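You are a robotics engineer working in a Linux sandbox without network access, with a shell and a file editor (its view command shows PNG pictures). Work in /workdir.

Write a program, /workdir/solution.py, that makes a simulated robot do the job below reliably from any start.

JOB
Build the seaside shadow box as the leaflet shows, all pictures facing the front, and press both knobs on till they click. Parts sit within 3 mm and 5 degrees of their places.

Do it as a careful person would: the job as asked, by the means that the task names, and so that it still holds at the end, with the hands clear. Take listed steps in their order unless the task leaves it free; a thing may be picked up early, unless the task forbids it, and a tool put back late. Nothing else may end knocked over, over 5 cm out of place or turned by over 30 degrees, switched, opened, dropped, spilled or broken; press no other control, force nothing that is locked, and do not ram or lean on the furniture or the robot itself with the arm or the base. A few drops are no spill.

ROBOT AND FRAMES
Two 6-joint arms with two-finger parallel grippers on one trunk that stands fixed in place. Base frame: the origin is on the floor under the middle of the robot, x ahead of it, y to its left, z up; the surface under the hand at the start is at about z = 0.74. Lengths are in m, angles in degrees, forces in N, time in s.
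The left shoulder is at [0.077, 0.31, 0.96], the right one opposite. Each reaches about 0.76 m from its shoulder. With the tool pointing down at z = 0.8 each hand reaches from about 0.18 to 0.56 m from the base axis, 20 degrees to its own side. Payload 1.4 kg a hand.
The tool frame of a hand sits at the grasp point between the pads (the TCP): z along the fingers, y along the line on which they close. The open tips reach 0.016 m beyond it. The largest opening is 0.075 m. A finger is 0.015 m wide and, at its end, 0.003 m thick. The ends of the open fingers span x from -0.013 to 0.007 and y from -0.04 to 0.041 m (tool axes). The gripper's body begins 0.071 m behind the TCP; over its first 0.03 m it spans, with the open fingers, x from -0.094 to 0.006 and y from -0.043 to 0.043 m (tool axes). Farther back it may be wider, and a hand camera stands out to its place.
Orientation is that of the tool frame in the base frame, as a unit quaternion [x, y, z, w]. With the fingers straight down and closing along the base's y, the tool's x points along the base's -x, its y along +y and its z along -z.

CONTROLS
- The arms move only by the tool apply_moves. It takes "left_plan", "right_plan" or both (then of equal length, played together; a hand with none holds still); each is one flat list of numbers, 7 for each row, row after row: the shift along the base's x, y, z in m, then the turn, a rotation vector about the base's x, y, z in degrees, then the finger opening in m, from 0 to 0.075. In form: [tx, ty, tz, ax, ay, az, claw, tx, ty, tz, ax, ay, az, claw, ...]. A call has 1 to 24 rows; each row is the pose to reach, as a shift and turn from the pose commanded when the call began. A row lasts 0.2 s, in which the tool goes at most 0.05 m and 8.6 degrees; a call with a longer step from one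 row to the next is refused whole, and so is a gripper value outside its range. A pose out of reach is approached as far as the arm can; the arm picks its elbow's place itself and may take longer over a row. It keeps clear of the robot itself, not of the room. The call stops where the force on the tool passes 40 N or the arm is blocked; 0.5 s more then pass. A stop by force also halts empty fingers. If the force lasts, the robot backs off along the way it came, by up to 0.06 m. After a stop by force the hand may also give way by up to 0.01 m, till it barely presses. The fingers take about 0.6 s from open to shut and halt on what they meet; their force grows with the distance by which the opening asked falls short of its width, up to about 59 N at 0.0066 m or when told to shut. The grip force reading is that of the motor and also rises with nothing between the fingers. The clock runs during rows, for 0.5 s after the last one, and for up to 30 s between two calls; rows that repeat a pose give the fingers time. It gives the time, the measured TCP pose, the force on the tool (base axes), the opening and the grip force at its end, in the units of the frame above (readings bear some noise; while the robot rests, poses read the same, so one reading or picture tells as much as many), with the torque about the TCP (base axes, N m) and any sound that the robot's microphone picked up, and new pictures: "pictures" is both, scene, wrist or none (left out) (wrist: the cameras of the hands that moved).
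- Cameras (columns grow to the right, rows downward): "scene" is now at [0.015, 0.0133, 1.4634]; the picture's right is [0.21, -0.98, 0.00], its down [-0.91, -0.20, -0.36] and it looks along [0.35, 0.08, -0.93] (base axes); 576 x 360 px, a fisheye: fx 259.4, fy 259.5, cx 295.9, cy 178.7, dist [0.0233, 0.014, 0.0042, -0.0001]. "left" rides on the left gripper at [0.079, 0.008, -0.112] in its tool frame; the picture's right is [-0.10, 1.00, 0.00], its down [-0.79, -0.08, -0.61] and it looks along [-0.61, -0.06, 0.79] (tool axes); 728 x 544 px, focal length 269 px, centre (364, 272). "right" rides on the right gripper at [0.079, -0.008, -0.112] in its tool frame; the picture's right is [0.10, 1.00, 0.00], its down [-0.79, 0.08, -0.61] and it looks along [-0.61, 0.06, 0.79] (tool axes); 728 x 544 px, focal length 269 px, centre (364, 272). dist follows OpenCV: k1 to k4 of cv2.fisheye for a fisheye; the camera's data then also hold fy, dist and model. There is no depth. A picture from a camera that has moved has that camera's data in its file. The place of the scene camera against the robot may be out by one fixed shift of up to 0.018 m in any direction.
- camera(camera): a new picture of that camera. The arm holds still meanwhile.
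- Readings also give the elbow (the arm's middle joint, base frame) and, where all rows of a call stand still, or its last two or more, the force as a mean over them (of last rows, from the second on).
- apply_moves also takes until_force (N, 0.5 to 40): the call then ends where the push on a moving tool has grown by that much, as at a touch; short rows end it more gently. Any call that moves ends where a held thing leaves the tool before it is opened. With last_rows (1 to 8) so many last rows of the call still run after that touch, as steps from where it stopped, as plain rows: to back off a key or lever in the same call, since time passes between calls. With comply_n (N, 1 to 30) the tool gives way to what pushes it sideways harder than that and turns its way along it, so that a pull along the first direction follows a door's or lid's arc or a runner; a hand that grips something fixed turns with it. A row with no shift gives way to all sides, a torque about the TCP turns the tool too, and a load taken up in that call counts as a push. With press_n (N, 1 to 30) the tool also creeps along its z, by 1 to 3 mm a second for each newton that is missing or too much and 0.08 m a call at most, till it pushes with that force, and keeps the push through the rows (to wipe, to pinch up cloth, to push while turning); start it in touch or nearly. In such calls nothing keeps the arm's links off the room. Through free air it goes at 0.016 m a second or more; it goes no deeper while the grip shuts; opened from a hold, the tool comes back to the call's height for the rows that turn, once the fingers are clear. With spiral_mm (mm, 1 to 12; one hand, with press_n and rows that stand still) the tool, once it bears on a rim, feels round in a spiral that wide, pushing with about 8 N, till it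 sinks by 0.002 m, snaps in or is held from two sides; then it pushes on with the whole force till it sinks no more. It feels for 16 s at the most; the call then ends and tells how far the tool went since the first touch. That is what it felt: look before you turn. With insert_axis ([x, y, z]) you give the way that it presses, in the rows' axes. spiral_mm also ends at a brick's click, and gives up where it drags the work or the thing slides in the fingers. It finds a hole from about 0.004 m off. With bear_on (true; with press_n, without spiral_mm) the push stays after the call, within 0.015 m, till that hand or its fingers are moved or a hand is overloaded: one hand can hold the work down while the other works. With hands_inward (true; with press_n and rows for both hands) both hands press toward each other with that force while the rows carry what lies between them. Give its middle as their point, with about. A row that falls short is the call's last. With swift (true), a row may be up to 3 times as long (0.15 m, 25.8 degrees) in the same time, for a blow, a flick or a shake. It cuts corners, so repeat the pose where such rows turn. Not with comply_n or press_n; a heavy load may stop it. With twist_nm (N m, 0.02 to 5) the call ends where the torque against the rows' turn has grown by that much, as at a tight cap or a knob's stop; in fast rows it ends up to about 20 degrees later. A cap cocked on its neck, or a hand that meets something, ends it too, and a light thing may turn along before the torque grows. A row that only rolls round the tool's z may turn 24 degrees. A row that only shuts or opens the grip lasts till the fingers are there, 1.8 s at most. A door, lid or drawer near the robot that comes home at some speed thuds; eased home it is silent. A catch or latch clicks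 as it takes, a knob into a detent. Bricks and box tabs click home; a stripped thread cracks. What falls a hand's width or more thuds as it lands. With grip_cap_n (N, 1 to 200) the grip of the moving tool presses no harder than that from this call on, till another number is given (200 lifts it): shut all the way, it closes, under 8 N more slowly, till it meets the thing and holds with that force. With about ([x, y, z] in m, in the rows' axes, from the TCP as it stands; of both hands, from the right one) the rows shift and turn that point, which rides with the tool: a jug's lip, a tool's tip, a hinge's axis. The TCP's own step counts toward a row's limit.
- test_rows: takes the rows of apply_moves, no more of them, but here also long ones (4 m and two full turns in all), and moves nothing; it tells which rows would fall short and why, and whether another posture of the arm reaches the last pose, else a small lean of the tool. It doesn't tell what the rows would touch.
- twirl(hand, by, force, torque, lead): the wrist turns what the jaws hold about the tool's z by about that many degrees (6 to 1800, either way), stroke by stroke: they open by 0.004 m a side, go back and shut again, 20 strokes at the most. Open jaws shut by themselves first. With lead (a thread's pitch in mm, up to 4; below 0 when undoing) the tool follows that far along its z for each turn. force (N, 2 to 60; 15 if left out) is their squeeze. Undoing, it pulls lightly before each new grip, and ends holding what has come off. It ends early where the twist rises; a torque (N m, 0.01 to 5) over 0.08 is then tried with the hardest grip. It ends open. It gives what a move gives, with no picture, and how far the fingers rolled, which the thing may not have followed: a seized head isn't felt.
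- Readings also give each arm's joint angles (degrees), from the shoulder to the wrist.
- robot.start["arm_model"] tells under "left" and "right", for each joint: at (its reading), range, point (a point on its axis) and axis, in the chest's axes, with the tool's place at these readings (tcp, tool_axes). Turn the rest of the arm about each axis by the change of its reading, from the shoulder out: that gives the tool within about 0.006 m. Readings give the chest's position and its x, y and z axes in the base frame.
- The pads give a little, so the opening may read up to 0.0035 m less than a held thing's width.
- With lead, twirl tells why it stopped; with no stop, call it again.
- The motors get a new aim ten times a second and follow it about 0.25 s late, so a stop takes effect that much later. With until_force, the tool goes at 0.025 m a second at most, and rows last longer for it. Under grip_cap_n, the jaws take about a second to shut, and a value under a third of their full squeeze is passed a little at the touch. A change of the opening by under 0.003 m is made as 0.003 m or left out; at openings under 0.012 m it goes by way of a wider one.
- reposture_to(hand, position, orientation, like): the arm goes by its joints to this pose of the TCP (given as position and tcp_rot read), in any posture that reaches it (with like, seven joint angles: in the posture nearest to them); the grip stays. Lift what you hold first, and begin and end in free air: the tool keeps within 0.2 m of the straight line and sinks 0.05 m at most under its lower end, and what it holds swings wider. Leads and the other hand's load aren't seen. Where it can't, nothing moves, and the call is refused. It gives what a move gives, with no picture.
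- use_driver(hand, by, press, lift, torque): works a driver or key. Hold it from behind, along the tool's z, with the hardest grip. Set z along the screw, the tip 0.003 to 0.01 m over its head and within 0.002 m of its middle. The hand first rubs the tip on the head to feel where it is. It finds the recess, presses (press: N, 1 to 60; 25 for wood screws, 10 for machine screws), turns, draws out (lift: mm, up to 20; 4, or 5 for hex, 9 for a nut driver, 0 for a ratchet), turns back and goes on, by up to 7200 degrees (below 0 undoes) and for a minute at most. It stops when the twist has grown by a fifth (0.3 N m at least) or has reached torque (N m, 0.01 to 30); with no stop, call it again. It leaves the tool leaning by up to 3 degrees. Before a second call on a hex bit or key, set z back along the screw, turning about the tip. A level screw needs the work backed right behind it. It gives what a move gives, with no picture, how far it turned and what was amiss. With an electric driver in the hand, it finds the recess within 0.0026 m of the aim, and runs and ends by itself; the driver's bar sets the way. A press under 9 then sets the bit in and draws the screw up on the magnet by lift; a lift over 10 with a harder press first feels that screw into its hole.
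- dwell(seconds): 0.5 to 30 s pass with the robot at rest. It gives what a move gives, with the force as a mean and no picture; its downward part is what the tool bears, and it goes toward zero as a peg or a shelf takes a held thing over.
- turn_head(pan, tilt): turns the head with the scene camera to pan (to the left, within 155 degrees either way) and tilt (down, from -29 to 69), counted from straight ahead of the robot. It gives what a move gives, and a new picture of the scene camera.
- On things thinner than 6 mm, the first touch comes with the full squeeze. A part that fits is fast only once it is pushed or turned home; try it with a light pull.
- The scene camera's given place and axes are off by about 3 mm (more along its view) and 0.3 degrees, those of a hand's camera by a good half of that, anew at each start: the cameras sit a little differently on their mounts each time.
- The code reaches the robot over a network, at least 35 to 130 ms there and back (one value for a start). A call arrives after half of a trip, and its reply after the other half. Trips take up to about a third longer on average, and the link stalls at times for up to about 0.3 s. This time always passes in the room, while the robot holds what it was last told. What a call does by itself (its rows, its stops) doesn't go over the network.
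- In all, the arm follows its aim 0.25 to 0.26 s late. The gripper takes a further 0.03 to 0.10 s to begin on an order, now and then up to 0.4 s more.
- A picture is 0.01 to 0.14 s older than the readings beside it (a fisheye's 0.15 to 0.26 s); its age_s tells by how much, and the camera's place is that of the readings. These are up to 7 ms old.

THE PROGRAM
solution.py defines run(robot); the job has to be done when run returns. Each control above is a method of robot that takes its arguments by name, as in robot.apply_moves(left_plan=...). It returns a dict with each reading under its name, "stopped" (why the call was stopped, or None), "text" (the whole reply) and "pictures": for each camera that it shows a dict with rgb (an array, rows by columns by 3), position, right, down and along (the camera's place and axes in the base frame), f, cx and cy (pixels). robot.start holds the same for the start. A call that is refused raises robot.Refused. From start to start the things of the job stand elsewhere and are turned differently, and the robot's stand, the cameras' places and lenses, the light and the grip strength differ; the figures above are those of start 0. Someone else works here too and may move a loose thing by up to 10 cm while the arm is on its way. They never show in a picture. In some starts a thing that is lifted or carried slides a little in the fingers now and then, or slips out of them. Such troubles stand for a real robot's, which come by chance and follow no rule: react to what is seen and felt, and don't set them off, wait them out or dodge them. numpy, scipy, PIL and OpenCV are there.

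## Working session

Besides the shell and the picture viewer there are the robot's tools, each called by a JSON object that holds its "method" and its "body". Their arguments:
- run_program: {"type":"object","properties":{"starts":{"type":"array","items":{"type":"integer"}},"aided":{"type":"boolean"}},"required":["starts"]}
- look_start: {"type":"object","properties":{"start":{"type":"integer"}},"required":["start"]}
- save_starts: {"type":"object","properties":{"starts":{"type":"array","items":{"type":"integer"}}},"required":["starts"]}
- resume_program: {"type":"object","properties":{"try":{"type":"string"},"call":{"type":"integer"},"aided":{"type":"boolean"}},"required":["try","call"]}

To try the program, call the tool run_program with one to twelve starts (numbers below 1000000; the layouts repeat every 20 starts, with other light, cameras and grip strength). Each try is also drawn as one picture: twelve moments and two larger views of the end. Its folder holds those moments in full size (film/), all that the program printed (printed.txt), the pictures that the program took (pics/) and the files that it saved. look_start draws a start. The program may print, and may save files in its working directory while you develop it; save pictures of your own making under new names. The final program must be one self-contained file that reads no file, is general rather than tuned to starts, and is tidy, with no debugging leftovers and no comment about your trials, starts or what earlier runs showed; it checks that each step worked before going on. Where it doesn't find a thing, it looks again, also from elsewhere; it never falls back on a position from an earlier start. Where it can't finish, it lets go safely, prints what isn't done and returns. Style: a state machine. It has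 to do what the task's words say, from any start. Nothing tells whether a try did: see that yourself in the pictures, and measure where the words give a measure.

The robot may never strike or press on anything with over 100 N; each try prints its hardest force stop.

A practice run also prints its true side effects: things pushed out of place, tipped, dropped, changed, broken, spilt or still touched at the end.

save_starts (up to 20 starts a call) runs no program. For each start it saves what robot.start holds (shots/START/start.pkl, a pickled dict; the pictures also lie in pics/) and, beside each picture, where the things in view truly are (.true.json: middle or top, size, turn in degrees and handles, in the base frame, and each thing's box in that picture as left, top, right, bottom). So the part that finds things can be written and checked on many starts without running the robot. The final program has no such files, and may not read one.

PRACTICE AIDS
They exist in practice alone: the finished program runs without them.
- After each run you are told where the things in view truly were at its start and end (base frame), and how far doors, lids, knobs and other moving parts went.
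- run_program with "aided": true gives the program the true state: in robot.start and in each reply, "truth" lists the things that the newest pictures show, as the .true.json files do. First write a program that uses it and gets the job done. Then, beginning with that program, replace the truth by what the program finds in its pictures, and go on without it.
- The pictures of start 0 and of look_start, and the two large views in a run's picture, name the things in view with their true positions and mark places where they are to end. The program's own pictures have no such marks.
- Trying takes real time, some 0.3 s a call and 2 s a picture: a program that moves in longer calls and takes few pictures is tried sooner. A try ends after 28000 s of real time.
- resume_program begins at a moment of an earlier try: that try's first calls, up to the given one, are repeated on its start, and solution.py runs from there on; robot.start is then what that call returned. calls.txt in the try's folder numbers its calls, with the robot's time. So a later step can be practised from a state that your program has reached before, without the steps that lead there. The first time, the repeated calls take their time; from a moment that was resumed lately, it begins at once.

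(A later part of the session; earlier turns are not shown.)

```bash
cd /workdir && cat dev/dbg.py dev/cheat.py dev/mock.py dev/pl.py dev/lk.py dev/pair.py dev/sh.py dev/load.py; nproc; free -g
```

```text
# ---- development logging (not part of the final program) ----
import pickle, time, traceback
np.set_printoptions(precision=1, suppress=True, linewidth=200)
LOG = open("log.txt", "w"); SNAPS = []; CALLS = [0]; TRUTH = {}; T0 = time.time(); STATES = []
def log(*a):
    LOG.write("%4d %4.0f " % (CALLS[0], time.time() - T0) + " ".join(str(x) for x in a) + "\n"); LOG.flush()
def f3(v, k=1000, n=1): return "(" + " ".join("%.*f" % (n, x * k) for x in v) + ")"
def f6(s): return f3(s[:3]) + f3(np.degrees(s[3:]), 1)
TNAME = {"box": "shadow box frame", "surf": "surf cutout", "beach huts": "beach hut cutout", "boat": "boat cutout", "wave": "wave cutout", "pier": "pier cutout", "lighthouse": "lighthouse cutout", "big wheel": "big wheel cutout", "left side panel": "striped side panel", "right side panel": "striped side panel", "sky": "sky panel", "pane": "clear pane", "front knob": "corner knob", "back knob": "corner knob"}
def vs_truth(thing):
    c = [t for t in TRUTH.get("now", []) if t["name"] == TNAME.get(thing.name, thing.name)]
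    if not c: return ""
    k = thing.mesh.packed().corners; p = apply(thing.pose(), (k.min(0) + k.max(0)) / 2)
    t = min(c, key=lambda t: np.linalg.norm(p - t["centre"]))
    return "err" + f3(p - t["centre"], 1000, 0) + " y%.1f t%.0f/%d" % (wrap(heading(thing.pose()) - t["yaw"], 180), tilt(thing.pose()), t["tilt"])
class Spy:
    def __init__(s, robot): s.r = robot; s.start = robot.start; s.Refused = robot.Refused
    def __getattr__(s, name):
        f = getattr(s.r, name)
        def call(**k):
            rep = f(**k); CALLS[0] += 1
            if rep.get("pictures") and "truth" in rep: TRUTH["now"] = rep["truth"]
            extra = [l for l in rep.get("text", "").split("\n") if not l.startswith(("left_", "right_", "time", "chest", "head", "left joints", "right joints", "stops so", "taken"))]
            if any(extra): log("   TEXT", extra)
            if rep.get("pictures"): TRUTH["shot"] = {c: {k: v for k, v in p.items() if k != "rgb"} for c, p in rep["pictures"].items()}
            return rep
        return call
def snapshot(job):
    b = job.belief; idx = {id(t): i for i, t in enumerate(b.things)}
    return dict(spread=b.spread.copy(), things=[{k: (idx.get(id(v)) if k == "parent" else v) for k, v in vars(t).items() if k in ("parent", "local", "offsets", "reading", "angles", "places", "slopes")} for t in b.things],
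                found=[idx[id(t)] for t in job.kit.found], todo=[idx[id(t)] for t in job.todo], homes={idx[id(t)]: v for t, v in job.plan.homes.items()},
                arms={s: {k: v for k, v in vars(a).items() if k in ("mount", "command", "opening", "width", "sag", "friction")} for s, a in job.arms.items()},
                job={k: v for k, v in vars(job).items() if isinstance(v, (int, float, tuple, np.ndarray, str)) or v is None}, mover=idx.get(id(job.mover)), call=CALLS[0])
def unsnap(job, s):
    b = job.belief; b.spread = s["spread"].copy()
    for t, v in zip(b.things, s["things"]):
        vars(t).update(v); t.parent = None if v["parent"] is None else b.things[v["parent"]]
    job.kit.found[:] = [b.things[i] for i in s["found"]]; job.todo = [b.things[i] for i in s["todo"]]
    job.plan.homes = {b.things[i]: v for i, v in s["homes"].items()}
    for k, a in job.arms.items(): vars(a).update(s["arms"][k])
    vars(job).update(s["job"]); job.mover = None if s["mover"] is None else b.things[s["mover"]]
def wrap_method(cls, name, after=None, before=None):
    f = getattr(cls, name)
    def g(self, *a, **k):
        c = before(self, *a, **k) if before else None
        r = f(self, *a, **k)
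        if after: after(self, r, c, *a, **k)
        return r
    g.__name__ = name; setattr(cls, name, g)
JOB = []
def pre_study(job, view, main):
    s = snapshot(job); s.update(shot=TRUTH.get("shot"), main=[t.name for t in main], truth=TRUTH.get("now")); SNAPS.append(s)
    return [inverse(view.camera.parent.pose()) @ t.pose() if view.camera.parent else t.pose() for t in main], [view.doubt(t) for t in main]
def post_study(job, m, c, view, main):
    rel = [inverse(view.camera.parent.pose()) @ t.pose() if view.camera.parent else t.pose() for t in main]
    log("  look#%d" % (len(SNAPS) - 1), " | ".join("%s %d:%.2f d%.1f %s %s" % (t.name, m[t].count, m[t].share, d, f6(step_of(inverse(a) @ b)), vs_truth(t)) for t, a, b, d in zip(main, c[0], rel, c[1])),
        "BAD:" + ",".join("%s %d:%.2f" % (t.name, x.count, x.share) for t, x in m.items() if x.missing and t not in main) if any(x.missing for t, x in m.items() if t not in main) else "")
wrap_method(Job, "study", post_study, pre_study)
wrap_method(Kit, "seek", lambda s, r, c, view, thing, *a: log("  seek", thing.name, r, f3(thing.pose()[:3, 3], 1, 3), "%.0f" % heading(thing.pose()), vs_truth(thing)))
def post_settle(a, r, c, goal, point, *x, **k): log("  settle", CALLS[0] - c[0], c[1], "->", f6(a.error(goal, point)[0]))
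wrap_method(Arm, "settle", post_settle, lambda a, goal, point, *x, **k: (CALLS[0], f6(a.error(goal, point)[0])))
def forces(a): return "F" + f3(a.reply.get(a.side + "_mean force", a.reply[a.side + "_contact_force"]), 1) + " T" + f3(a.reply[a.side + "_wrist_torque"], 1, 2)
wrap_method(Arm, "jaws", lambda a, r, c, *x, **k: log("  jaws %.1f" % (a.width * 1000), f6(step_of(inverse(c) @ a.pose())), forces(a)), lambda a, *x, **k: a.pose())
wrap_method(Arm, "push", lambda a, r, c, n, *x: log("  push", n, f3(a.pose()[:3, 3] - c[:3, 3]), "h%.1f" % (JOB[0].height(JOB[0].todo[0]) * 1000), forces(a)), lambda a, *x, **k: a.pose())
wrap_method(Arm, "glide", lambda a, r, c, poses, **k: log("  glide", f6(a.error(poses[-1], (0, 0, 0))[0]), "w%.1f" % (a.width * 1000), forces(a)))
def post_step(a, r, c, *x, **k):
    j = JOB[0]
    if k.get("free") is False and j.load(a) and j.seat is not None:
        p = j.load(a); log("   down", f6(step_of(inverse(j.kit.box.pose() @ j.seat) @ p.pose())), forces(a))
wrap_method(Arm, "step_to", post_step)
DRIVES = []
wrap_method(Arm, "drive", lambda a, r, c, path, **k: DRIVES.append(dict(side=a.side, start=c[0], goal=path[-1], n=len(path), end=a.joints.angles, cmd=a.chain.solve(a.command)[0], sag=c[1], friction=c[2], free=k.get("free", True))), lambda a, *x, **k: (a.joints.angles, a.sag, a.friction))
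wrap_method(Job, "find_fingers", lambda j, r, c, a, v: log("  fingers", r, f6(step_of(inverse(a.mount) @ a.camera.local))))
wrap_method(Job, "travel", lambda j, r, c, a, goal, *x: log("  travel", a.side, f3(goal[:3, 3], 1, 3), f6(a.error(goal, (0, 0, 0))[0]), "q", f3(a.joints.angles, 1, 0), "off", f3(a.joints.offsets, 1), "w%.1f" % (a.width * 1000)))
wrap_method(Job, "lower", lambda j, r, c, a, p: log("  lower", r, f6(step_of(inverse(j.kit.box.pose() @ j.seat) @ p.pose()))))
def pre_state(name):
    def f(j):
        s = snapshot(j); s["state"] = name; STATES.append(s); p = j.todo[0] if j.todo else None; x = ""
        if name == "pick": x = "x%.0f lean%.0f yaw%.0f" % (apply(j.grip, PINCH)[0] * 1000, np.degrees(np.arcsin(j.grip[2, 0])), heading(j.grip))
        if name == "drag": x = "%s %s %.0f -> %s %.0f" % (j.mover.name, f3(j.mover.pose()[:2, 3], 1, 3), heading(j.mover.pose()), f3(j.goal[:2, 3], 1, 3), heading(j.goal))
        if name == "carry": x = "in hand " + f6(step_of(p.local @ j.grip))
        if name != "choose": log("STATE", name, p.name if p else "", x)
        if STOP_AT and (name, p.name if p else "") == STOP_AT: raise KeyboardInterrupt
    return f
STOP_AT = None; RESUME = None
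for n in [n for n in "survey calibrate choose drag pick carry insert press release inspect tidy finish recover".split() if hasattr(Job, n)]:
    wrap_method(Job, n, None, pre_state(n))
_init = Trouble.__init__
def _t(self, *a): _init(self, *a); log("TROUBLE", *a)
Trouble.__init__ = _t
def run(robot):
    job = Job(Spy(robot)); JOB.append(job)
    try:
        if RESUME:
            s = pickle.loads(__import__("base64").b64decode(RESUME)); unsnap(job, s); CALLS[0] = s["call"]
            job.survey = lambda: getattr(job, s["state"])
        job.run()
    except KeyboardInterrupt: pass
    except Exception: log(traceback.format_exc()); print(traceback.format_exc()[-600:])
    finally:
        log("END todo", [p.name for p in job.todo]); print("left:", len(job.todo), "real %.0f s" % (time.time() - T0))
        pickle.dump(dict(drives=DRIVES, looks=SNAPS, states=STATES, start={k: v for k, v in robot.start.items() if k != "pictures"}), open("snaps.pkl", "wb"))


# ---- data gathering with the truth (not part of the final program) ----
def truth_of(thing):
    c = [t for t in TRUTH.get("now", []) if t["name"] == TNAME.get(thing.name, thing.name)]
    if not c: return None
    k = thing.mesh.packed().corners; p = apply(thing.pose(), (k.min(0) + k.max(0)) / 2)
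    t = min(c, key=lambda t: np.linalg.norm(p - t["centre"]))
    return t, p - t["centre"]
def post_load(job, r, c, arm, thing):
    part = job.load(arm)
    if thing is job.kit.box and truth_of(part) and truth_of(thing):
        e = truth_of(part)[1] - truth_of(thing)[1]
        if e[2] > 0.0022:
            log("SLIDE", part.name, f3(e), truth_of(part)[0]["tilt"]); part.local = inverse(arm.pose()) @ shift(z=-e[2]) @ part.pose()
wrap_method(Job, "check_load", post_load)
def recover(job):
    part = job.todo[0]; arm = job.arms[part.side]; last = STATES[-1]["state"]
    log("RECOVER after", last, part.name)
    if part.parent is arm.tool and arm.width > part.thickness - 3.6 * MM:
        if job.troubles > 3: return None
        arm.rise(0.02); return job.carry
    if part.parent is arm.tool or last == "release":
        arm.jaws(part.thickness + RELEASE_GAP); job.belief.put(part, job.kit.box, part.seat, IN_SLOT); job.todo.pop(0)
        arm.rise(0.03); job.watch(arm, job.kit.box.pose()[:3, 3] + (0, 0, 0.03), 0.3, 65); job.look(arm, job.kit.box)
        log("SKIPPED", part.name, truth_of(part)); job.overview(); log("  overview", truth_of(part))
        return job.choose
    for a in job.arms.values():
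        if a.opening == 0: a.jaws(a.width + 0.015); a.rise(0.035)
    view = job.overview()
    for t in (job.kit.box, *job.kit.boards.values(), *[p for p in (job.kit.lid, *job.kit.knobs) if p in job.todo]):
        job.kit.seek(view, t, t.pose()[:3, 3], 0.13)
    return job.choose
Job.recover = recover
"""Kinematic stand-in robot for catching plain errors: usage mock.py START"""
import sys,os;os.makedirs('/tmp/mock',exist_ok=True);os.chdir('/tmp/mock')
exec(open('/workdir/dev/pl.py').read().split("if __name__")[0])
exec(compile(open('/workdir/dev/dbg.py').read(),'dbg.py','exec'))
class Mock:
    Refused=RuntimeError
    def __init__(s,n):
        s.start=shot(n);s.kit,s.arms,_=setup(n);rng=np.random.default_rng(n);s.held={};s.rep=dict(s.start)
        for k,a in s.arms.items():
            a.note(s.start);a.joints.offsets=rng.normal(0,1,6)*[.3,.4,.4,2,2,3];a.joints.advance(np.zeros(6));a.cmd=a.joints.reading
    def reply(s):
        r=dict(s.rep);r.update(stopped=None,text='',pictures={})
        for k,a in s.arms.items():
            q=a.joints.angles;r[k+'_position']=a.cmd[:3,3];r[k+'_tcp_rot']=Rotation.from_matrix(a.cmd[:3,:3]).as_quat();r[k+'_joint angles']=np.insert(q,2,0);r[k+'_width']=a.width
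        return r
    def apply_moves(s,**k):
        for side,a in s.arms.items():
            if side+'_plan' not in k:continue
            P=np.reshape(k[side+'_plan'],(-1,7));assert len(P)<=24;d=np.diff(P,axis=0,prepend=P[:1]*0)
            assert np.linalg.norm(d[:,:3],axis=1).max()<0.05 and np.linalg.norm(d[:,3:6],axis=1).max()<8.6
            a.cmd=pose(a.cmd[:3,3]+P[-1,:3],rotation(np.radians(P[-1,3:6]))@a.cmd[:3,:3]);q,sp=a.chain.solve(a.cmd);a.joints.read(a.cmd)
            if sp<0:log('MOCK unreachable',sp)
            j=JOB[0];h=s.held.get(side)
            if P[-1,6]==0 and h is None:
                mover=STATES[-1]['state']=='drag';name=(j.mover if mover else j.todo[0]).name;t=[t for t in s.kit.things() if t.name==name][0]
                if 'knob' in name:t=min(s.kit.knobs,key=lambda t:gap(t.pose(),a.pose())[0])
                s.held[side]=(t,inverse(a.pose())@t.pose(),mover);a.width=a.opening_before-PICK_GAP
            elif P[-1,6]>0:
                a.width=a.opening_before=P[-1,6]
                if h and not h[2]:h[0].parent=s.kit.box;h[0].local=j.seat
                s.held[side]=None
            elif h[2]:h[0].local=levelled(a.pose()@h[1])
            else:h[0].parent=a.tool;h[0].local=h[1]
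        return s.reply()
    def draw(s,cam,lens,hands):
        im=render([t.item() for t in s.kit.things()]+hands,cam,lens)[0];return cv2.GaussianBlur(im,(0,0),0.5)
    def camera(s,camera):
        a=s.arms[camera];c=dict(s.start['pictures'][camera]);C=a.cmd@a.mount
        c.update(position=C[:3,3],right=C[:3,0],down=C[:3,1],along=C[:3,2]);c['rgb']=s.draw(a.camera.pose(),hand_picture(c).lens,[i for b in s.arms.values() for i in b.items()])
        return {'pictures':{camera:c},'text':''}
    def turn_head(s,pan,tilt):
        r=s.reply();c=dict(s.start['pictures']['scene']);P,C=overhead_picture(c);P.rgb=s.draw(shift(.005,-.008,.004)@C,P.lens,[]);globals()['overhead_picture']=lambda c:(Picture(P.rgb,P.lens),C)
        r['pictures']={'scene':c};return r
run(Mock(int(sys.argv[1])))
exec(open('/workdir/dev/load.py').read())
class R: pass
def setup(s):
    rb=R();rb.start=shot(s);belief=Belief();arms={k:Arm(rb,belief,k) for k in('left','right')};kit=Kit(belief)
    T={}
    for t in truth(s):T.setdefault(t['name'],[]).append(t)
    def lp(t,z=0.74): return shift(t['centre'][0],t['centre'][1],z)@turn('z',t['yaw'])
    kit.box.local=lp(T['shadow box frame'][0])
    kit.boards['left'].local=lp(T['big wheel cutout'][0])@at(-15,-10);kit.boards['right'].local=lp(T['sky panel'][0])@at(30,-115)
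    kit.lid.local=lp(T['top frame'][0],T['top frame'][0]['centre'][2]-0.014)
    for k,t in zip(kit.knobs,T['corner knob']):k.local=lp(t,0.747)
    b=kit.box.local;mid=(kit.boards['left'].local+kit.boards['right'].local)/2
    kit.leaflet.local=shift(max(mid[0,3]+0.18,b[0,3]+0.11),mid[1,3],0.74)@turn('z',-90)
    kit.found=[kit.box,kit.leaflet,*kit.boards.values(),kit.lid,*kit.knobs]
    pl=Planner(kit,arms);pl.homes={b:b.pose() for b in kit.boards.values()}
    for a,sg in zip(arms.values(),(1,-1)):
        g=shift(0.186,0.48*sg,0.99)@turn('z',55*sg)@DOWN;a.joints.read(g)
    return kit,arms,pl
def fmt(T): return '(%.2f,%.2f,%.0f)'%(T[0,3],T[1,3],heading(T))
def drag(pl,thing,goal):
    for k in range(4):
        tr=pl.track(thing,goal);h=pl.haul(thing,tr)
        if not h: print(' NOHAUL',end='');return
        print(' [%s %s t%.0f n%d room%.0f]'%(thing.name[:3],h[0].side[0],h[2]*1000,h[3],pl.floor(thing).clearance(thing,tr).min()*1000),end='')
        thing.local=tr[h[3]-1]
        if h[3]==len(tr):break
    print('->'+fmt(thing.local),end='')
if __name__=='__main__':
  cache=None
  for s in map(int,sys.argv[1].split(',')):
    t0=time.time();kit,arms,pl=setup(s);print('==',s,fmt(kit.box.local),end=' ')
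    for i,part in enumerate(kit.parts):
        for it in range(4):
            o=pl.pick_options(part)
            if np.isinf(min(x[0] for x in o)):
                if part.board is None: print(' NOPICK',part.name);break
                g=pl.board_goal(part.board,[p for p in kit.parts[i:] if p.board is part.board]);print(' pull%.0f'%(gap(g,part.board.local)[0]*1000),end='')
                for p in (kit.lid,*kit.knobs):
                    if part.side=='right':kit.belief.attach(p,part.board)
                drag(pl,part.board,g);continue
            g=pl.grip_for(part,o)
            if g:break
            goal=pl.box_goal(kit.parts[i:],[x[0] for x in o])
            if goal is None: print(' NOGOAL',part.name,end='');break
            drag(pl,kit.box,goal)
        if isinstance(g,tuple):
            G=g[0];c=pl.seat_option(part,inverse(G))
            print(' %s(%.0f,%.0f,h%.0f,c%.0f)'%(part.name[:3],apply(G,PINCH)[0]*1000,np.degrees(np.arcsin(G[2,0])),c[2]*1000,c[0]),end='')
        else: print(' FAIL',part.name,end='')
        part.parent,part.local=kit.box,part.seat
    print(' %.0fs'%(time.time()-t0))
"""usage: lk.py RUN LOOK[,LOOK..] [crop x0,y0,x1,y1] : picture beside overlay after refit"""
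exec(open('/workdir/dev/load.py').read())
import json
from PIL import Image
_d=open('/workdir/dev/dbg.py').read()
exec(_d[_d.index('def f3'):_d.index('TNAME')]);exec(_d[_d.index('def unsnap'):_d.index('def wrap_method')])
class R0:
    def __init__(s,start): s.start=start
def open_run(run):
    d=glob.glob(f'/workdir/runs/*{run}')[-1];S=pickle.load(open(d+'/snaps.pkl','rb'))
    st=dict(S['start']);st['pictures']={c:json.load(open(f'{d}/pics/000_{c}.json')) for c in('left','right')}
    S['files']={}
    for f in glob.glob(d+'/pics/*.json'):
        if 'true' in f: continue
        c=json.load(open(f));S['files'][f[:-5]+'.png']=np.array(c['position'])
    return Job(R0(st)),S
def get_view(job,S,n):
    s=S['looks'][n];unsnap(job,s);side,c=list(s['shot'].items())[0]
    fs=sorted(f for f,p in S['files'].items() if f.endswith(side+'.png') and np.abs(p-c['position']).max()<2e-4) or [min((f for f in S['files'] if f.endswith(side+'.png')),key=lambda f:np.abs(S['files'][f]-c['position']).max())]
    c=dict(c,rgb=np.array(Image.open(fs[0]).convert('RGB')))
    main=[[t for t in job.belief.things if t.name==m][0] for m in s['main']]
    if side=='scene': return View(job.belief,overhead_picture(c)[0],job.head),main
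    return View(job.belief,hand_picture(c),job.arms[side].camera,job.hands),main
if __name__=='__main__':
    job,S=open_run(sys.argv[1]);rows=[]
    box=[int(x) for x in sys.argv[3].split(',')] if len(sys.argv)>3 else [200,130,530,420]
    for n in map(int,sys.argv[2].split(',')):
        v,main=get_view(job,S,n);m=job.study(v,main);print(n,[(t.name,m[t].count,round(m[t].share,2)) for t in main])
        k=min(3,760/(box[2]-box[0]));o=overlay(v.picture,v.camera.pose(),[t.item() for t in {*job.kit.things(),*main}]+v.screens(),k)
        raw=cv2.resize(v.picture.rgb,o.shape[1::-1],interpolation=cv2.INTER_CUBIC);sl=np.s_[int(box[1]*k):int(box[3]*k),int(box[0]*k):int(box[2]*k)]
        rows.append(np.hstack([raw[sl],o[sl]]))
    Image.fromarray(np.vstack(rows)).save('/workdir/v/a.png')
"""usage: pair.py RUN:LOOK,... x0,y0,x1,y1 scale : raw crops side by side"""
exec(open('/workdir/dev/lk.py').read().split("if __name__")[0])
box=[int(x) for x in sys.argv[2].split(',')];k=float(sys.argv[3]);cols=[];C={}
for a in sys.argv[1].split(','):
    r,n=a.split(':')
    if r not in C:C[r]=open_run('013_start'+r if len(r)<3 else r)
    job,S=C[r];v,main=get_view(job,S,int(n))
    if len(sys.argv)>4:
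        job.study(v,main);o=overlay(v.picture,v.camera.pose(),[t.item() for t in {*job.kit.things(),*main}]+v.screens(),k)
    else:o=cv2.resize(v.picture.rgb,None,fx=k,fy=k,interpolation=cv2.INTER_CUBIC)
    cols.append(o[int(box[1]*k):int(box[3]*k),int(box[0]*k):int(box[2]*k)])
Image.fromarray(np.hstack(cols)).save('/workdir/v/a.png')
"""shares of things over logged looks, at true pose and displaced"""
exec(open('/workdir/dev/lk.py').read().split("if __name__")[0])
import collections
R=collections.defaultdict(list)
for run in sys.argv[1].split(','):
    job,S=open_run(run)
    for n in range(0,len(S['looks']),2):
        v,main=get_view(job,S,n)
        if v.camera is job.head: continue
        m=job.study(v,main);st=job.belief.state()
        for t in main:
            k='part' if t in job.kit.parts else 'big'
            if m[t].count<20: continue
            R[k].append(m[t].share)
            for name,d in(('up8',shift(z=.008)),('y6',shift(y=.006)),('far',shift(.03,.02,0))):
                job.belief.restore(st);t.local=t.local@d;job.belief.fade(t,0,sigmas(.5,.5));R[k+name].append(job.study(v,main)[t].share)
            job.belief.restore(st)
for k,v in R.items():print(k,len(v),np.percentile(v,[0,5,25,50,75,95,100]))
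import sys,pickle,time,glob,os
sys.path.insert(0,'/workdir');sys.path.insert(0,'/workdir/dev')
for f in sorted(glob.glob('/workdir/src/*.py')): exec(compile(open(f).read(),f,'exec'))
from mont import mont,zoom
from truth import truth
np.set_printoptions(precision=2,suppress=True,linewidth=200)
def overlay(P,cam,items,s=1):
    lens=P.lens.scaled(s);col,own,near=render(items,cam,lens,2)
    im=cv2.resize(P.rgb,(lens.width,lens.height),interpolation=cv2.INTER_CUBIC)
    e=cv2.Canny(col,30,60)>0;im[e]=(im[e]*0.35+np.array([0,255,0])*0.65).astype(np.uint8);return im
def shot(s): return pickle.load(open(f'/workdir/shots/{s}/start.pkl','rb'))
2
               total        used        free      shared  buff/cache   available
Mem:               3           0           3           0           0           3
Swap:              0           0           0
```

```bash
cd /workdir && ls runs | tail -30; ls runs/013_start5; grep -n "" runs/013_start5/log.txt | sed -n 1,140p | cut -c1-210
```

```text
008_start5
008_start6
008_start7
008_start8
008_start9
009_start0
009_start1
009_start2
009_start3
010_start0
010_start2
011_start0
011_start2
012_start0
012_start1
012_start2
012_start3
013_start0
013_start1
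013_start2
013_start3
013_start4
013_start5
013_start6
013_start7
014_start0
015_start7
016_start0
016_start3
017_start0
calls.txt
film
film.png
log.txt
pics
printed.txt
snaps.pkl
solution.py
1:   0    0 STATE survey surf 
2:   2    5   travel left (0.186 0.480 0.990) (-0.8 -1.0 -1.2)(-0.2 0.2 0.1) q (-55 -2 104 78 90 -0) off (0.0 0.0 0.0 0.0 0.0 0.0) w75.0
3:   4    9   travel right (0.186 -0.480 0.990) (-0.4 0.8 -2.3)(0.6 0.2 0.1) q (-55 -2 104 78 91 0) off (0.0 0.0 0.0 0.0 0.0 0.0) w75.0
4:   5   13   seek cutout board True (0.394 0.259 0.740) -90 
5:   5   13   seek panel board True (0.402 -0.321 0.740) -84 err(12 3 -1) y-0.2 t0/0
6:   5   14   seek box True (0.434 -0.066 0.740) 174 err(12 5 -1) y0.4 t0/0
7:   5   14   seek leaflet True (0.621 0.003 0.740) -83 
8:   5   15   seek top frame True (0.266 -0.316 0.752) -84 err(14 6 3) y-0.3 t8/8
9:   5   15   seek front knob True (0.396 -0.427 0.747) 0 err(16 4 -1) y84.0 t0/0
10:   5   15   seek back knob True (0.319 -0.452 0.747) -0 err(14 3 -1) y33.0 t0/0
11:   5   15 STATE calibrate surf 
12:   6   19   travel right (0.362 -0.317 0.957) (0.4 -0.6 1.5)(-0.4 -0.2 0.1) q (-4 11 98 66 89 5) off (0.0 0.0 0.0 0.0 0.0 0.0) w75.0
13:   7   22   look#0 panel board 500:0.97 d23.0 (-3.4 -18.5 3.0)(-0.8 1.3 -1.1) err(11 2 -1) y-0.2 t0/0 
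14:   7   22   fingers True (-0.1 -0.4 5.0)(0.3 -0.1 -0.0)
15:   8   26   travel right (0.394 -0.092 0.961) (0.9 0.0 0.9)(-0.2 0.3 -0.0) q (30 30 70 75 89 5) off (0.7 0.5 -0.8 -1.2 0.9 -0.4) w75.0
16:   9   28   look#1 box 500:0.94 d2.9 (6.0 -6.3 1.0)(-0.8 0.1 0.0) err(7 1 -1) y0.5 t0/0 
17:   9   28   fingers True (0.0 -0.3 5.1)(0.3 -0.1 -0.0)
18:  11   35   travel right (0.186 -0.480 0.990) (1.1 -0.6 -1.1)(-0.2 0.4 -0.3) q (-55 -3 105 79 89 1) off (0.3 0.4 -0.6 -1.0 1.1 -1.3) w75.0
19:  12   38   travel left (0.344 0.259 0.957) (2.9 0.2 0.5)(0.6 -0.6 0.0) q (7 7 102 66 89 5) off (0.0 0.0 0.0 0.0 0.0 0.0) w75.0
20:  13   41   look#2 cutout board 500:0.99 d25.2 (-5.1 0.9 -0.7)(0.5 1.5 -1.5) err(4 1 -1) y0.9 t0/0 
21:  13   41   fingers True (-1.6 -1.6 -0.5)(0.3 -0.1 0.1)
22:  14   45   travel left (0.373 -0.013 0.946) (-0.4 2.1 -1.2)(-0.1 0.2 0.0) q (46 31 73 58 91 4) off (-0.9 0.1 -0.5 0.3 -1.3 1.0) w75.0
23:  15   48   look#3 box 500:0.91 d2.8 (-0.5 5.5 4.1)(0.6 0.3 0.1) err(5 1 -1) y0.7 t0/0 
24:  15   48   fingers True (-1.7 -1.5 -0.5)(0.4 -0.1 0.1)
25:  15   48 STATE pick surf x12 lean-15 yaw-0
26:  17   55   travel left (0.280 0.300 0.804) (-1.1 1.4 -0.3)(0.3 0.2 -0.1) q (1 4 144 32 106 89) off (-1.1 0.2 -0.4 0.4 -1.2 0.7) w22.5
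27:  18   57   look#4 cutout board 500:0.97 d4.7 (-4.0 -1.8 -1.7)(-0.2 -0.0 0.0) err(2 1 -1) y1.0 t0/0 | surf 337:0.94 d3.6 (-4.0 -1.8 -1.4)(-0.1 -0.0 0.0) err(2 0 -1) y1.0 t0/0 
28:  19   58   settle 1 (1.6 3.9 -1.8)(0.3 0.1 -0.1) -> (-0.0 1.3 -1.0)(0.1 0.1 -0.1)
29:  20   59   glide (0.0 -0.6 0.0)(0.1 0.0 0.0) w22.5 F(-1.8 -0.4 1.2) T(0.01 -0.02 0.00)
30:  21   60   look#5 cutout board 500:0.94 d1.6 (-0.4 -0.5 -0.4)(-0.1 -0.0 0.0) err(1 1 -1) y1.0 t0/0 | surf 418:0.84 d1.2 (-0.3 -0.5 -0.3)(-0.3 -0.0 0.1) err(1 0 -1) y1.1 t0/0 
31:  23   62   settle 2 (-1.1 0.5 -2.4)(0.3 0.1 -0.1) -> (-0.2 0.2 -0.8)(0.3 0.1 0.1)
32:  24   64   jaws 3.2 (0.2 0.3 -0.0)(-0.1 -0.1 0.0) F(-0.9 0.0 0.2) T(0.02 0.02 0.01)
33:  25   67   glide (-0.3 -0.7 0.6)(-0.1 -0.1 -0.0) w3.2 F(-0.5 0.3 -2.0) T(0.01 0.04 0.02)
34:  26   68   look#6 cutout board 500:0.96 d2.7 (0.1 0.2 0.2)(0.0 -0.0 -0.1) err(1 1 -1) y0.9 t0/0 | surf 222:0.86 d1.0 (-0.1 -0.2 0.0)(-0.6 -0.0 0.2) err(1 2 -1) y1.2 t1/0 
35:  26   68 STATE carry surf in hand (0.1 -0.1 0.8)(-0.6 0.2 -0.0)
36:  28   78   travel left (0.416 -0.032 0.904) (-0.5 -0.7 1.2)(-0.2 -0.2 0.1) q (44 49 53 67 100 36) off (-1.0 0.1 -0.5 0.5 -1.3 0.8) w3.2
37:  29   79   look#7 box 500:0.90 d3.6 (0.4 4.2 2.7)(0.6 -0.2 -0.1) err(5 1 -1) y0.7 t0/0 | surf 253:0.59 d0.7 (0.1 -0.1 0.0)(-0.2 -0.1 0.0) err(5 1 3) y0.7 t1/2 
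38:  29   79 SLIDE surf (0.7 -0.2 3.3) 2
39:  29   79 STATE insert surf 
40:  30   81   settle 1 (-0.0 -3.3 2.8)(-1.0 -0.3 0.0) -> (-0.7 -1.1 2.5)(-0.3 -0.2 -0.1)
41:  31   87   glide (-0.2 1.2 -2.2)(0.1 -0.0 0.1) w3.2 F(0.0 -0.3 0.7) T(0.04 0.02 0.00)
42:  33   91   settle 2 (-0.1 1.3 -4.2)(0.1 -0.0 0.1) -> (0.3 -0.4 -1.1)(-0.2 -0.4 0.0)
43:  34   92   look#8 box 500:0.80 d2.5 (-0.7 0.8 1.1)(0.1 -0.1 0.2) err(5 1 -1) y0.7 t0/0 | surf 261:0.79 d0.7 (-0.0 0.0 -0.0)(0.1 0.1 -0.1) err(6 1 -1) y0.4 t0/2 
44:  37   97   settle 3 (1.3 -0.6 -1.1)(-0.3 -0.4 0.3) -> (-0.3 -0.1 -0.7)(-0.2 -0.2 0.0)
45:  38   98    down (-2.3 1.1 9.4)(0.2 0.2 0.3) F(-3.2 2.4 -0.3) T(-0.04 0.01 0.01)
46:  39  100    down (-2.0 0.4 8.4)(-0.1 0.1 -0.2) F(-3.0 2.6 1.0) T(-0.05 -0.04 0.02)
47:  40  101    down (-1.8 0.0 5.3)(-0.0 -0.3 0.3) F(-1.1 0.9 1.2) T(0.01 0.03 -0.02)
48:  41  102    down (-2.1 -0.5 5.1)(-0.1 -0.3 -0.0) F(-0.2 0.1 2.0) T(0.06 0.06 0.02)
49:  42  104    down (-1.7 -0.4 1.3)(-0.0 -0.5 -0.0) F(-2.0 1.7 0.5) T(0.06 -0.01 -0.02)
50:  43  105    down (-2.1 -0.9 0.9)(-0.0 -0.5 -0.0) F(-3.3 2.9 1.9) T(0.01 -0.06 0.06)
51:  44  107   look#9 box 500:0.79 d3.1 (-0.1 0.2 -0.2)(0.1 0.0 0.1) err(4 1 -1) y0.7 t0/0 | surf 254:0.78 d1.0 (0.0 0.2 -0.0)(0.4 0.4 -0.2) err(5 1 -1) y0.4 t0/2 
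52:  44  107   lower True (-1.4 -0.3 1.5)(0.1 -0.2 -0.3)
53:  44  107 STATE release surf 
54:  45  108   jaws 13.2 (1.2 -0.4 2.7)(0.1 0.3 -0.3) F(-1.7 1.9 0.8) T(0.05 -0.02 -0.01)
55:  46  112   glide (-1.0 -0.9 1.8)(-0.0 -0.2 0.1) w13.2 F(-5.2 5.4 -1.1) T(-0.05 -0.04 -0.02)
56:  47  113   look#10 box 500:0.95 d2.7 (-0.2 -1.0 0.3)(-0.1 -0.1 -0.0) err(5 1 -0) y0.6 t0/0 | surf 324:0.88 d2.7 (-0.2 -1.2 0.3)(-0.3 -0.5 -0.3) err(5 1 -1) y0.4 t0/0 
57:  47  115 STATE drag beach huts box (0.428 -0.070) 175 -> (0.360 -0.040) -120
58:  49  123   travel left (0.186 0.480 0.990) (-2.9 -0.5 -1.0)(-0.0 0.1 0.1) q (-54 -2 104 77 91 -1) off (-1.1 0.4 -0.6 0.6 -1.1 0.6) w13.2
59:  51  129   travel right (0.344 -0.116 0.878) (-0.3 -0.1 0.1)(0.1 -0.2 0.1) q (28 26 97 59 89 36) off (0.3 0.3 -0.4 -0.9 1.1 -1.4) w34.4
60:  52  130   look#11 box 500:0.97 d2.8 (1.4 -2.5 -0.0)(-0.6 -0.3 0.0) err(4 1 -0) y0.6 t0/0 
61:  52  130   settle 0 (-1.1 1.5 0.0)(0.8 0.1 0.2) -> (-1.1 1.5 0.0)(0.8 0.1 0.2)
62:  53  132   glide (-0.2 -0.2 0.8)(-0.1 0.2 -0.2) w34.4 F(-1.6 -1.7 0.5) T(-0.03 -0.07 0.04)
63:  54  133   look#12 box 500:0.94 d1.2 (0.4 -0.3 0.1)(-0.1 -0.1 -0.1) err(4 1 -0) y0.6 t0/0 
64:  55  133   settle 1 (-0.2 0.6 -0.9)(0.0 0.3 -0.2) -> (0.5 0.2 1.0)(0.1 -0.1 0.1)
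65:  56  136   jaws 15.8 (-0.2 -0.1 -0.0)(-0.0 -0.1 0.0) F(-0.5 -0.1 0.6) T(-0.12 -0.02 0.00)
66:  58  151   glide (0.5 1.3 -2.5)(0.2 -0.1 0.8) w15.8 F(-1.8 -1.4 0.9) T(-0.21 -0.03 -0.05)
67:  59  152   glide (0.6 2.2 -2.5)(0.2 -0.1 0.7) w15.8 F(2.4 0.2 2.1) T(-0.05 0.21 -0.07)
68:  61  155   jaws 33.8 (0.0 0.2 -0.1)(-0.0 -0.0 0.0) F(-0.7 -0.6 -0.4) T(0.01 -0.01 0.01)
69:  62  156   glide (0.3 0.3 2.9)(-0.2 -0.3 -0.0) w33.8 F(-0.3 0.2 -0.5) T(0.00 -0.03 -0.03)
70:  63  158   look#13 box 500:0.95 d10.2 (-0.8 0.5 0.7)(0.2 0.1 -0.2) err(4 -0 -1) y0.6 t0/0 
71:  63  158 STATE pick beach huts x0 lean0 yaw180
72:  65  164   travel right (0.186 -0.480 0.990) (0.3 1.4 -0.4)(0.0 0.1 -0.1) q (-56 -2 105 79 89 1) off (0.4 0.3 -0.5 -0.9 1.5 -1.4) w33.8
73:  67  170   travel left (0.280 0.167 0.824) (-0.8 0.2 1.4)(0.3 -0.1 -0.4) q (40 14 128 38 91 -51) off (-1.0 0.4 -0.5 0.6 -1.1 0.6) w22.3
74:  68  172   look#14 cutout board 500:0.98 d4.2 (0.7 -1.7 0.7)(0.1 0.4 -0.2) err(1 1 -1) y1.0 t0/0 | beach huts 186:0.58 d3.1 (0.4 -2.0 -0.0)(0.1 0.4 -0.2) err(2 -0 -1) y1.0 t0/0 
75:  68  172   settle 0 (0.7 -0.6 1.3)(0.4 0.4 -0.5) -> (0.7 -0.6 1.3)(0.4 0.4 -0.5)
76:  69  174   glide (0.8 0.2 0.6)(0.2 0.3 -0.2) w22.3 F(0.7 -0.4 0.9) T(0.00 0.01 -0.01)
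77:  70  175   look#15 cutout board 500:0.89 d1.6 (0.8 -0.1 -0.1)(-0.0 0.0 -0.0) err(1 1 -1) y1.0 t0/0 | beach huts 231:0.54 d1.2 (0.8 -0.1 -0.1)(-0.0 0.0 0.0) err(2 -0 -1) y1.0 t0/0 
78:  73  177   settle 3 (1.5 1.7 -1.8)(0.2 0.3 -0.1) -> (0.6 0.1 -0.2)(0.2 0.3 -0.0)
79:  74  180   jaws 3.2 (-0.7 0.7 0.0)(-0.2 -0.2 -0.1) F(0.1 0.1 0.8) T(-0.02 -0.03 -0.01)
80:  75  182   glide (0.7 0.5 0.6)(-0.0 -0.0 0.0) w3.2 F(-0.3 -0.3 -2.0) T(-0.03 -0.02 0.00)
81:  76  184   look#16 cutout board 500:0.95 d2.6 (-0.3 -0.5 0.3)(0.0 0.0 0.1) err(0 1 -1) y1.1 t0/0 | beach huts 137:0.69 d1.0 (0.2 -0.1 0.1)(-0.4 -0.1 -0.0) err(1 0 -1) y1.0 t0/0 
82:  76  184 STATE carry beach huts in hand (-0.1 0.2 0.1)(0.4 0.4 0.0)
83:  78  192   travel left (0.364 -0.003 0.916) (-2.7 1.6 -1.7)(-0.3 -0.1 0.1) q (52 39 67 74 91 -70) off (-1.1 0.3 -0.4 0.4 -1.1 0.6) w3.2
84:  79  194   look#17 box 500:0.90 d2.3 (-0.3 0.3 1.3)(0.4 0.1 -0.2) err(3 -0 -1) y0.6 t0/0 | beach huts 123:0.47 d0.6 (0.2 0.1 0.0)(0.1 -0.2 0.0) err(3 0 -0) y0.7 t0/0 
85:  79  194 STATE insert beach huts 
86:  80  195   settle 1 (-2.9 2.5 -4.7)(-0.1 0.1 -0.1) -> (-1.3 -1.9 -3.5)(-0.3 0.2 0.3)
87:  81  201   glide (-1.2 0.3 -1.8)(-0.2 0.0 0.1) w3.2 F(-0.2 0.9 0.4) T(0.01 -0.01 0.00)
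88:  83  204   settle 2 (-1.2 0.2 -3.8)(-0.2 0.0 0.1) -> (-0.5 -0.4 0.7)(-0.2 -0.4 -0.1)
89:  84  206   look#18 box 500:0.61 d3.0 (-0.1 -0.1 0.8)(0.0 0.0 0.3) err(4 -0 -1) y0.6 t0/0 | beach huts 146:0.68 d0.5 (0.1 0.1 0.0)(0.1 -0.1 0.0) err(4 0 -1) y0.4 t0/1 
90:  87  210   settle 3 (-0.5 1.4 0.3)(-0.3 -0.2 0.2) -> (0.4 0.3 0.9)(-0.1 -0.6 0.2)
91:  88  211    down (1.1 2.2 8.2)(0.7 0.3 0.0) F(-0.5 0.6 1.3) T(0.01 -0.01 0.00)
92:  89  213    down (0.3 0.9 4.7)(0.4 0.5 0.0) F(-0.8 1.2 0.9) T(0.03 0.03 0.00)
93:  90  214    down (0.5 1.5 1.0)(0.4 0.5 0.0) F(-0.2 1.4 0.4) T(0.03 0.00 -0.01)
94:  91  216    down (0.7 1.6 0.6)(0.4 0.5 0.0) F(-2.0 2.4 3.0) T(-0.02 0.07 -0.01)
95:  92  217   look#19 box 500:0.68 d3.6 (0.5 -0.2 0.0)(0.1 0.0 -0.0) err(3 -0 -1) y0.6 t0/0 | beach huts 113:0.62 d0.8 (0.1 0.0 -0.0)(0.1 -0.2 -0.0) err(3 0 -1) y0.7 t1/1 
96:  92  217   lower True (0.3 -0.4 0.6)(0.5 0.2 0.0)
97:  92  217 STATE release beach huts 
98:  93  219   jaws 13.2 (-0.2 2.3 -0.4)(-0.0 -0.0 0.0) F(0.2 0.3 0.2) T(-0.01 0.02 -0.01)
99:  94  222   glide (0.4 -0.5 2.1)(0.1 -0.1 0.0) w13.2 F(-0.6 -0.2 -1.0) T(-0.03 -0.02 0.00)
100:  95  223   look#20 box 500:0.86 d2.2 (-0.7 0.1 0.5)(0.2 0.1 -0.2) err(3 0 -1) y0.6 t0/0 | beach huts 151:0.90 d2.4 (-0.4 -0.2 0.3)(0.0 0.4 -0.6) err(3 1 -2) y0.3 t0/0 
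101:  95  223 STATE pick boat x0 lean-15 yaw180
102:  96  226   travel left (0.333 0.172 0.840) (0.9 1.2 -0.1)(-0.3 -0.1 -0.1) q (26 12 124 37 78 -64) off (-1.1 0.4 -0.4 0.4 -1.2 0.6) w22.3
103:  97  227   look#21 cutout board 500:0.89 d3.1 (-0.6 -0.7 -1.0)(-0.2 0.1 0.1) err(1 1 -1) y1.0 t0/0 | boat 122:0.40 d2.4 (-0.5 -0.5 -0.9)(-0.2 0.1 0.1) err(2 1 -1) y1.4 t0/0 
104:  98  228   settle 1 (0.7 2.4 -1.5)(-0.5 0.0 0.0) -> (-0.4 0.6 0.3)(-0.5 -0.1 0.2)
105:  99  230   glide (-0.4 -0.7 0.1)(-0.0 -0.0 -0.1) w22.3 F(-0.5 -0.3 1.7) T(-0.02 0.02 0.00)
106: 100  231   look#22 cutout board 500:0.91 d1.9 (0.3 -0.3 -0.5)(0.0 0.0 -0.0) err(1 1 -1) y1.0 t0/0 | boat 183:0.33 d1.4 (0.3 -0.3 -0.6)(0.0 0.0 -0.0) err(1 1 -1) y1.4 t0/0 
107: 103  233   settle 3 (0.3 0.5 -2.7)(-0.0 -0.1 -0.1) -> (0.6 0.2 1.3)(0.6 -0.4 -0.1)
108: 104  235   jaws 3.2 (-1.0 1.2 -0.2)(0.0 0.0 -0.0) F(-1.8 0.6 0.4) T(0.01 -0.03 0.00)
109: 105  237   glide (-0.9 -2.0 -1.1)(-0.4 0.2 0.1) w3.2 F(0.1 -1.2 -1.0) T(0.00 -0.02 0.00)
110: 106  238   look#23 cutout board 500:0.90 d2.8 (0.3 0.1 0.3)(0.1 -0.0 -0.0) err(0 1 -1) y1.0 t0/0 | boat 94:0.41 d1.0 (0.3 0.2 0.2)(0.3 -0.0 0.1) err(2 1 -1) y0.5 t0/0 
111: 106  238 STATE carry boat in hand (-0.2 -0.1 -1.1)(-0.3 -0.4 0.0)
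112: 108  247   travel left (0.329 -0.063 0.924) (-2.6 -0.9 -0.9)(-0.3 0.2 -0.1) q (55 41 60 73 78 -66) off (-1.1 0.4 -0.4 0.4 -1.2 0.6) w3.2
113: 109  249   look#24 box 500:0.87 d2.5 (2.5 1.1 1.6)(0.2 -0.3 -0.2) err(3 -0 -1) y0.6 t0/0 | boat 90:0.53 d0.7 (0.1 -0.3 0.0)(-0.6 0.0 -0.2) err(4 1 -1) y0.8 t1/0 
114: 109  249 STATE insert boat 
115: 109  249   settle 0 (-1.3 1.2 -3.3)(0.6 -0.0 -0.2) -> (-1.3 1.2 -3.3)(0.6 -0.0 -0.2)
116: 110  254   glide (-0.6 -0.9 -3.0)(-0.2 0.2 -0.0) w3.2 F(0.0 -0.2 1.0) T(-0.01 0.03 0.01)
117: 112  257   settle 2 (-0.8 -1.1 -5.0)(-0.2 0.2 -0.0) -> (-0.2 0.4 0.1)(0.3 -0.1 0.5)
118: 113  258   look#25 box 500:0.86 d2.3 (0.2 -0.5 1.1)(0.1 0.0 0.3) err(3 -0 -1) y0.6 t0/0 | boat 87:0.57 d0.7 (0.1 0.1 0.1)(0.1 0.0 -0.0) err(5 1 -1) y0.8 t0/0 
119: 118  263   settle 5 (-0.1 2.2 -0.3)(0.2 -0.1 0.8) -> (0.0 0.1 1.1)(0.0 0.0 1.2)
120: 119  264    down (0.6 0.7 7.1)(-0.1 -0.0 -0.5) F(-2.5 2.3 0.6) T(-0.03 -0.02 -0.02)
121: 120  265    down (-0.3 1.0 3.2)(-0.3 0.6 0.1) F(-0.9 2.7 0.6) T(-0.01 0.01 -0.04)
122: 121  267    down (0.5 1.2 0.8)(-0.2 0.4 -1.2) F(0.0 1.8 0.4) T(0.04 0.03 0.02)
123: 122  268    down (0.1 1.2 0.3)(-0.2 0.5 -0.3) F(0.4 1.0 1.5) T(0.02 0.02 -0.01)
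124: 123  270   look#26 box 500:0.84 d2.9 (1.1 -0.4 0.2)(0.0 -0.0 -0.1) err(3 -1 -1) y0.5 t0/0 | boat 61:0.88 d0.9 (0.1 0.1 0.1)(0.1 0.2 -0.0) err(5 -0 -2) y0.3 t1/1 
125: 123  270   lower True (-0.9 -0.2 0.3)(-0.1 0.7 -0.2)
126: 123  270 STATE release boat 
127: 124  271   jaws 13.0 (1.3 1.0 4.1)(0.6 0.2 -0.2) F(-1.7 2.4 0.6) T(0.01 -0.03 -0.08)
128: 125  274   glide (0.8 -0.3 -0.4)(-0.1 0.0 0.1) w13.0 F(0.6 -0.5 -1.0) T(-0.03 0.00 0.01)
129: 126  275   look#27 box 500:0.81 d2.3 (-0.4 0.5 0.9)(0.1 -0.1 -0.1) err(3 -0 -1) y0.6 t0/0 | boat 114:0.94 d2.7 (-0.4 0.4 0.8)(0.2 0.1 -0.6) err(3 -1 -1) y0.0 t0/0 
130: 126  275 STATE pick wave x0 lean0 yaw-0
131: 130  286   travel left (0.333 0.318 0.815) (-1.4 -0.6 -1.3)(-0.2 0.3 0.1) q (-12 13 130 36 91 77) off (-1.2 0.5 -0.5 0.5 -1.1 0.5) w22.1
132: 131  287   look#28 cutout board 500:0.92 d4.2 (-3.5 -1.2 -3.0)(-0.5 0.1 0.1) err(0 2 -1) y1.0 t0/0 | wave 500:0.90 d3.6 (-3.4 -1.3 -2.5)(-0.5 0.1 0.1) err(0 2 -0) y1.0 t1/0 
133: 131  287   settle 0 (0.9 0.8 -3.8)(0.2 0.2 0.1) -> (0.9 0.8 -3.8)(0.2 0.2 0.1)
134: 132  288   glide (-0.4 0.2 0.8)(0.2 0.0 0.2) w22.1 F(0.7 -0.6 0.5) T(0.03 0.04 0.03)
135: 133  289   look#29 cutout board 500:0.86 d1.6 (-0.6 -0.4 -0.4)(-0.0 -0.0 0.1) err(-0 2 -1) y1.0 t0/0 | wave 500:0.81 d1.3 (-0.5 -0.5 -0.4)(-0.1 -0.0 0.1) err(-0 2 -0) y1.1 t1/0 
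136: 136  292   settle 3 (-1.1 1.4 -1.5)(0.1 -0.0 0.2) -> (-0.3 0.1 -1.0)(-0.2 0.3 -0.1)
137: 137  295   jaws 3.4 (-0.3 0.3 0.0)(-0.2 0.0 -0.0) F(-1.8 -0.4 0.9) T(0.01 -0.05 0.02)
138: 138  298   glide (-0.2 1.4 0.4)(0.2 0.1 -0.0) w3.4 F(0.0 -0.1 -1.8) T(0.03 -0.01 0.01)
139: 139  300   look#30 cutout board 500:0.90 d2.6 (1.0 0.2 0.1)(-0.0 -0.0 -0.2) err(-0 1 -1) y0.9 t0/0 | wave 405:0.87 d1.3 (0.3 -0.3 0.1)(-0.8 0.1 -0.1) err(-0 2 -1) y0.0 t1/0 
140: 139  300 STATE carry wave in hand (0.9 -0.2 0.9)(-0.8 0.2 0.1)
```

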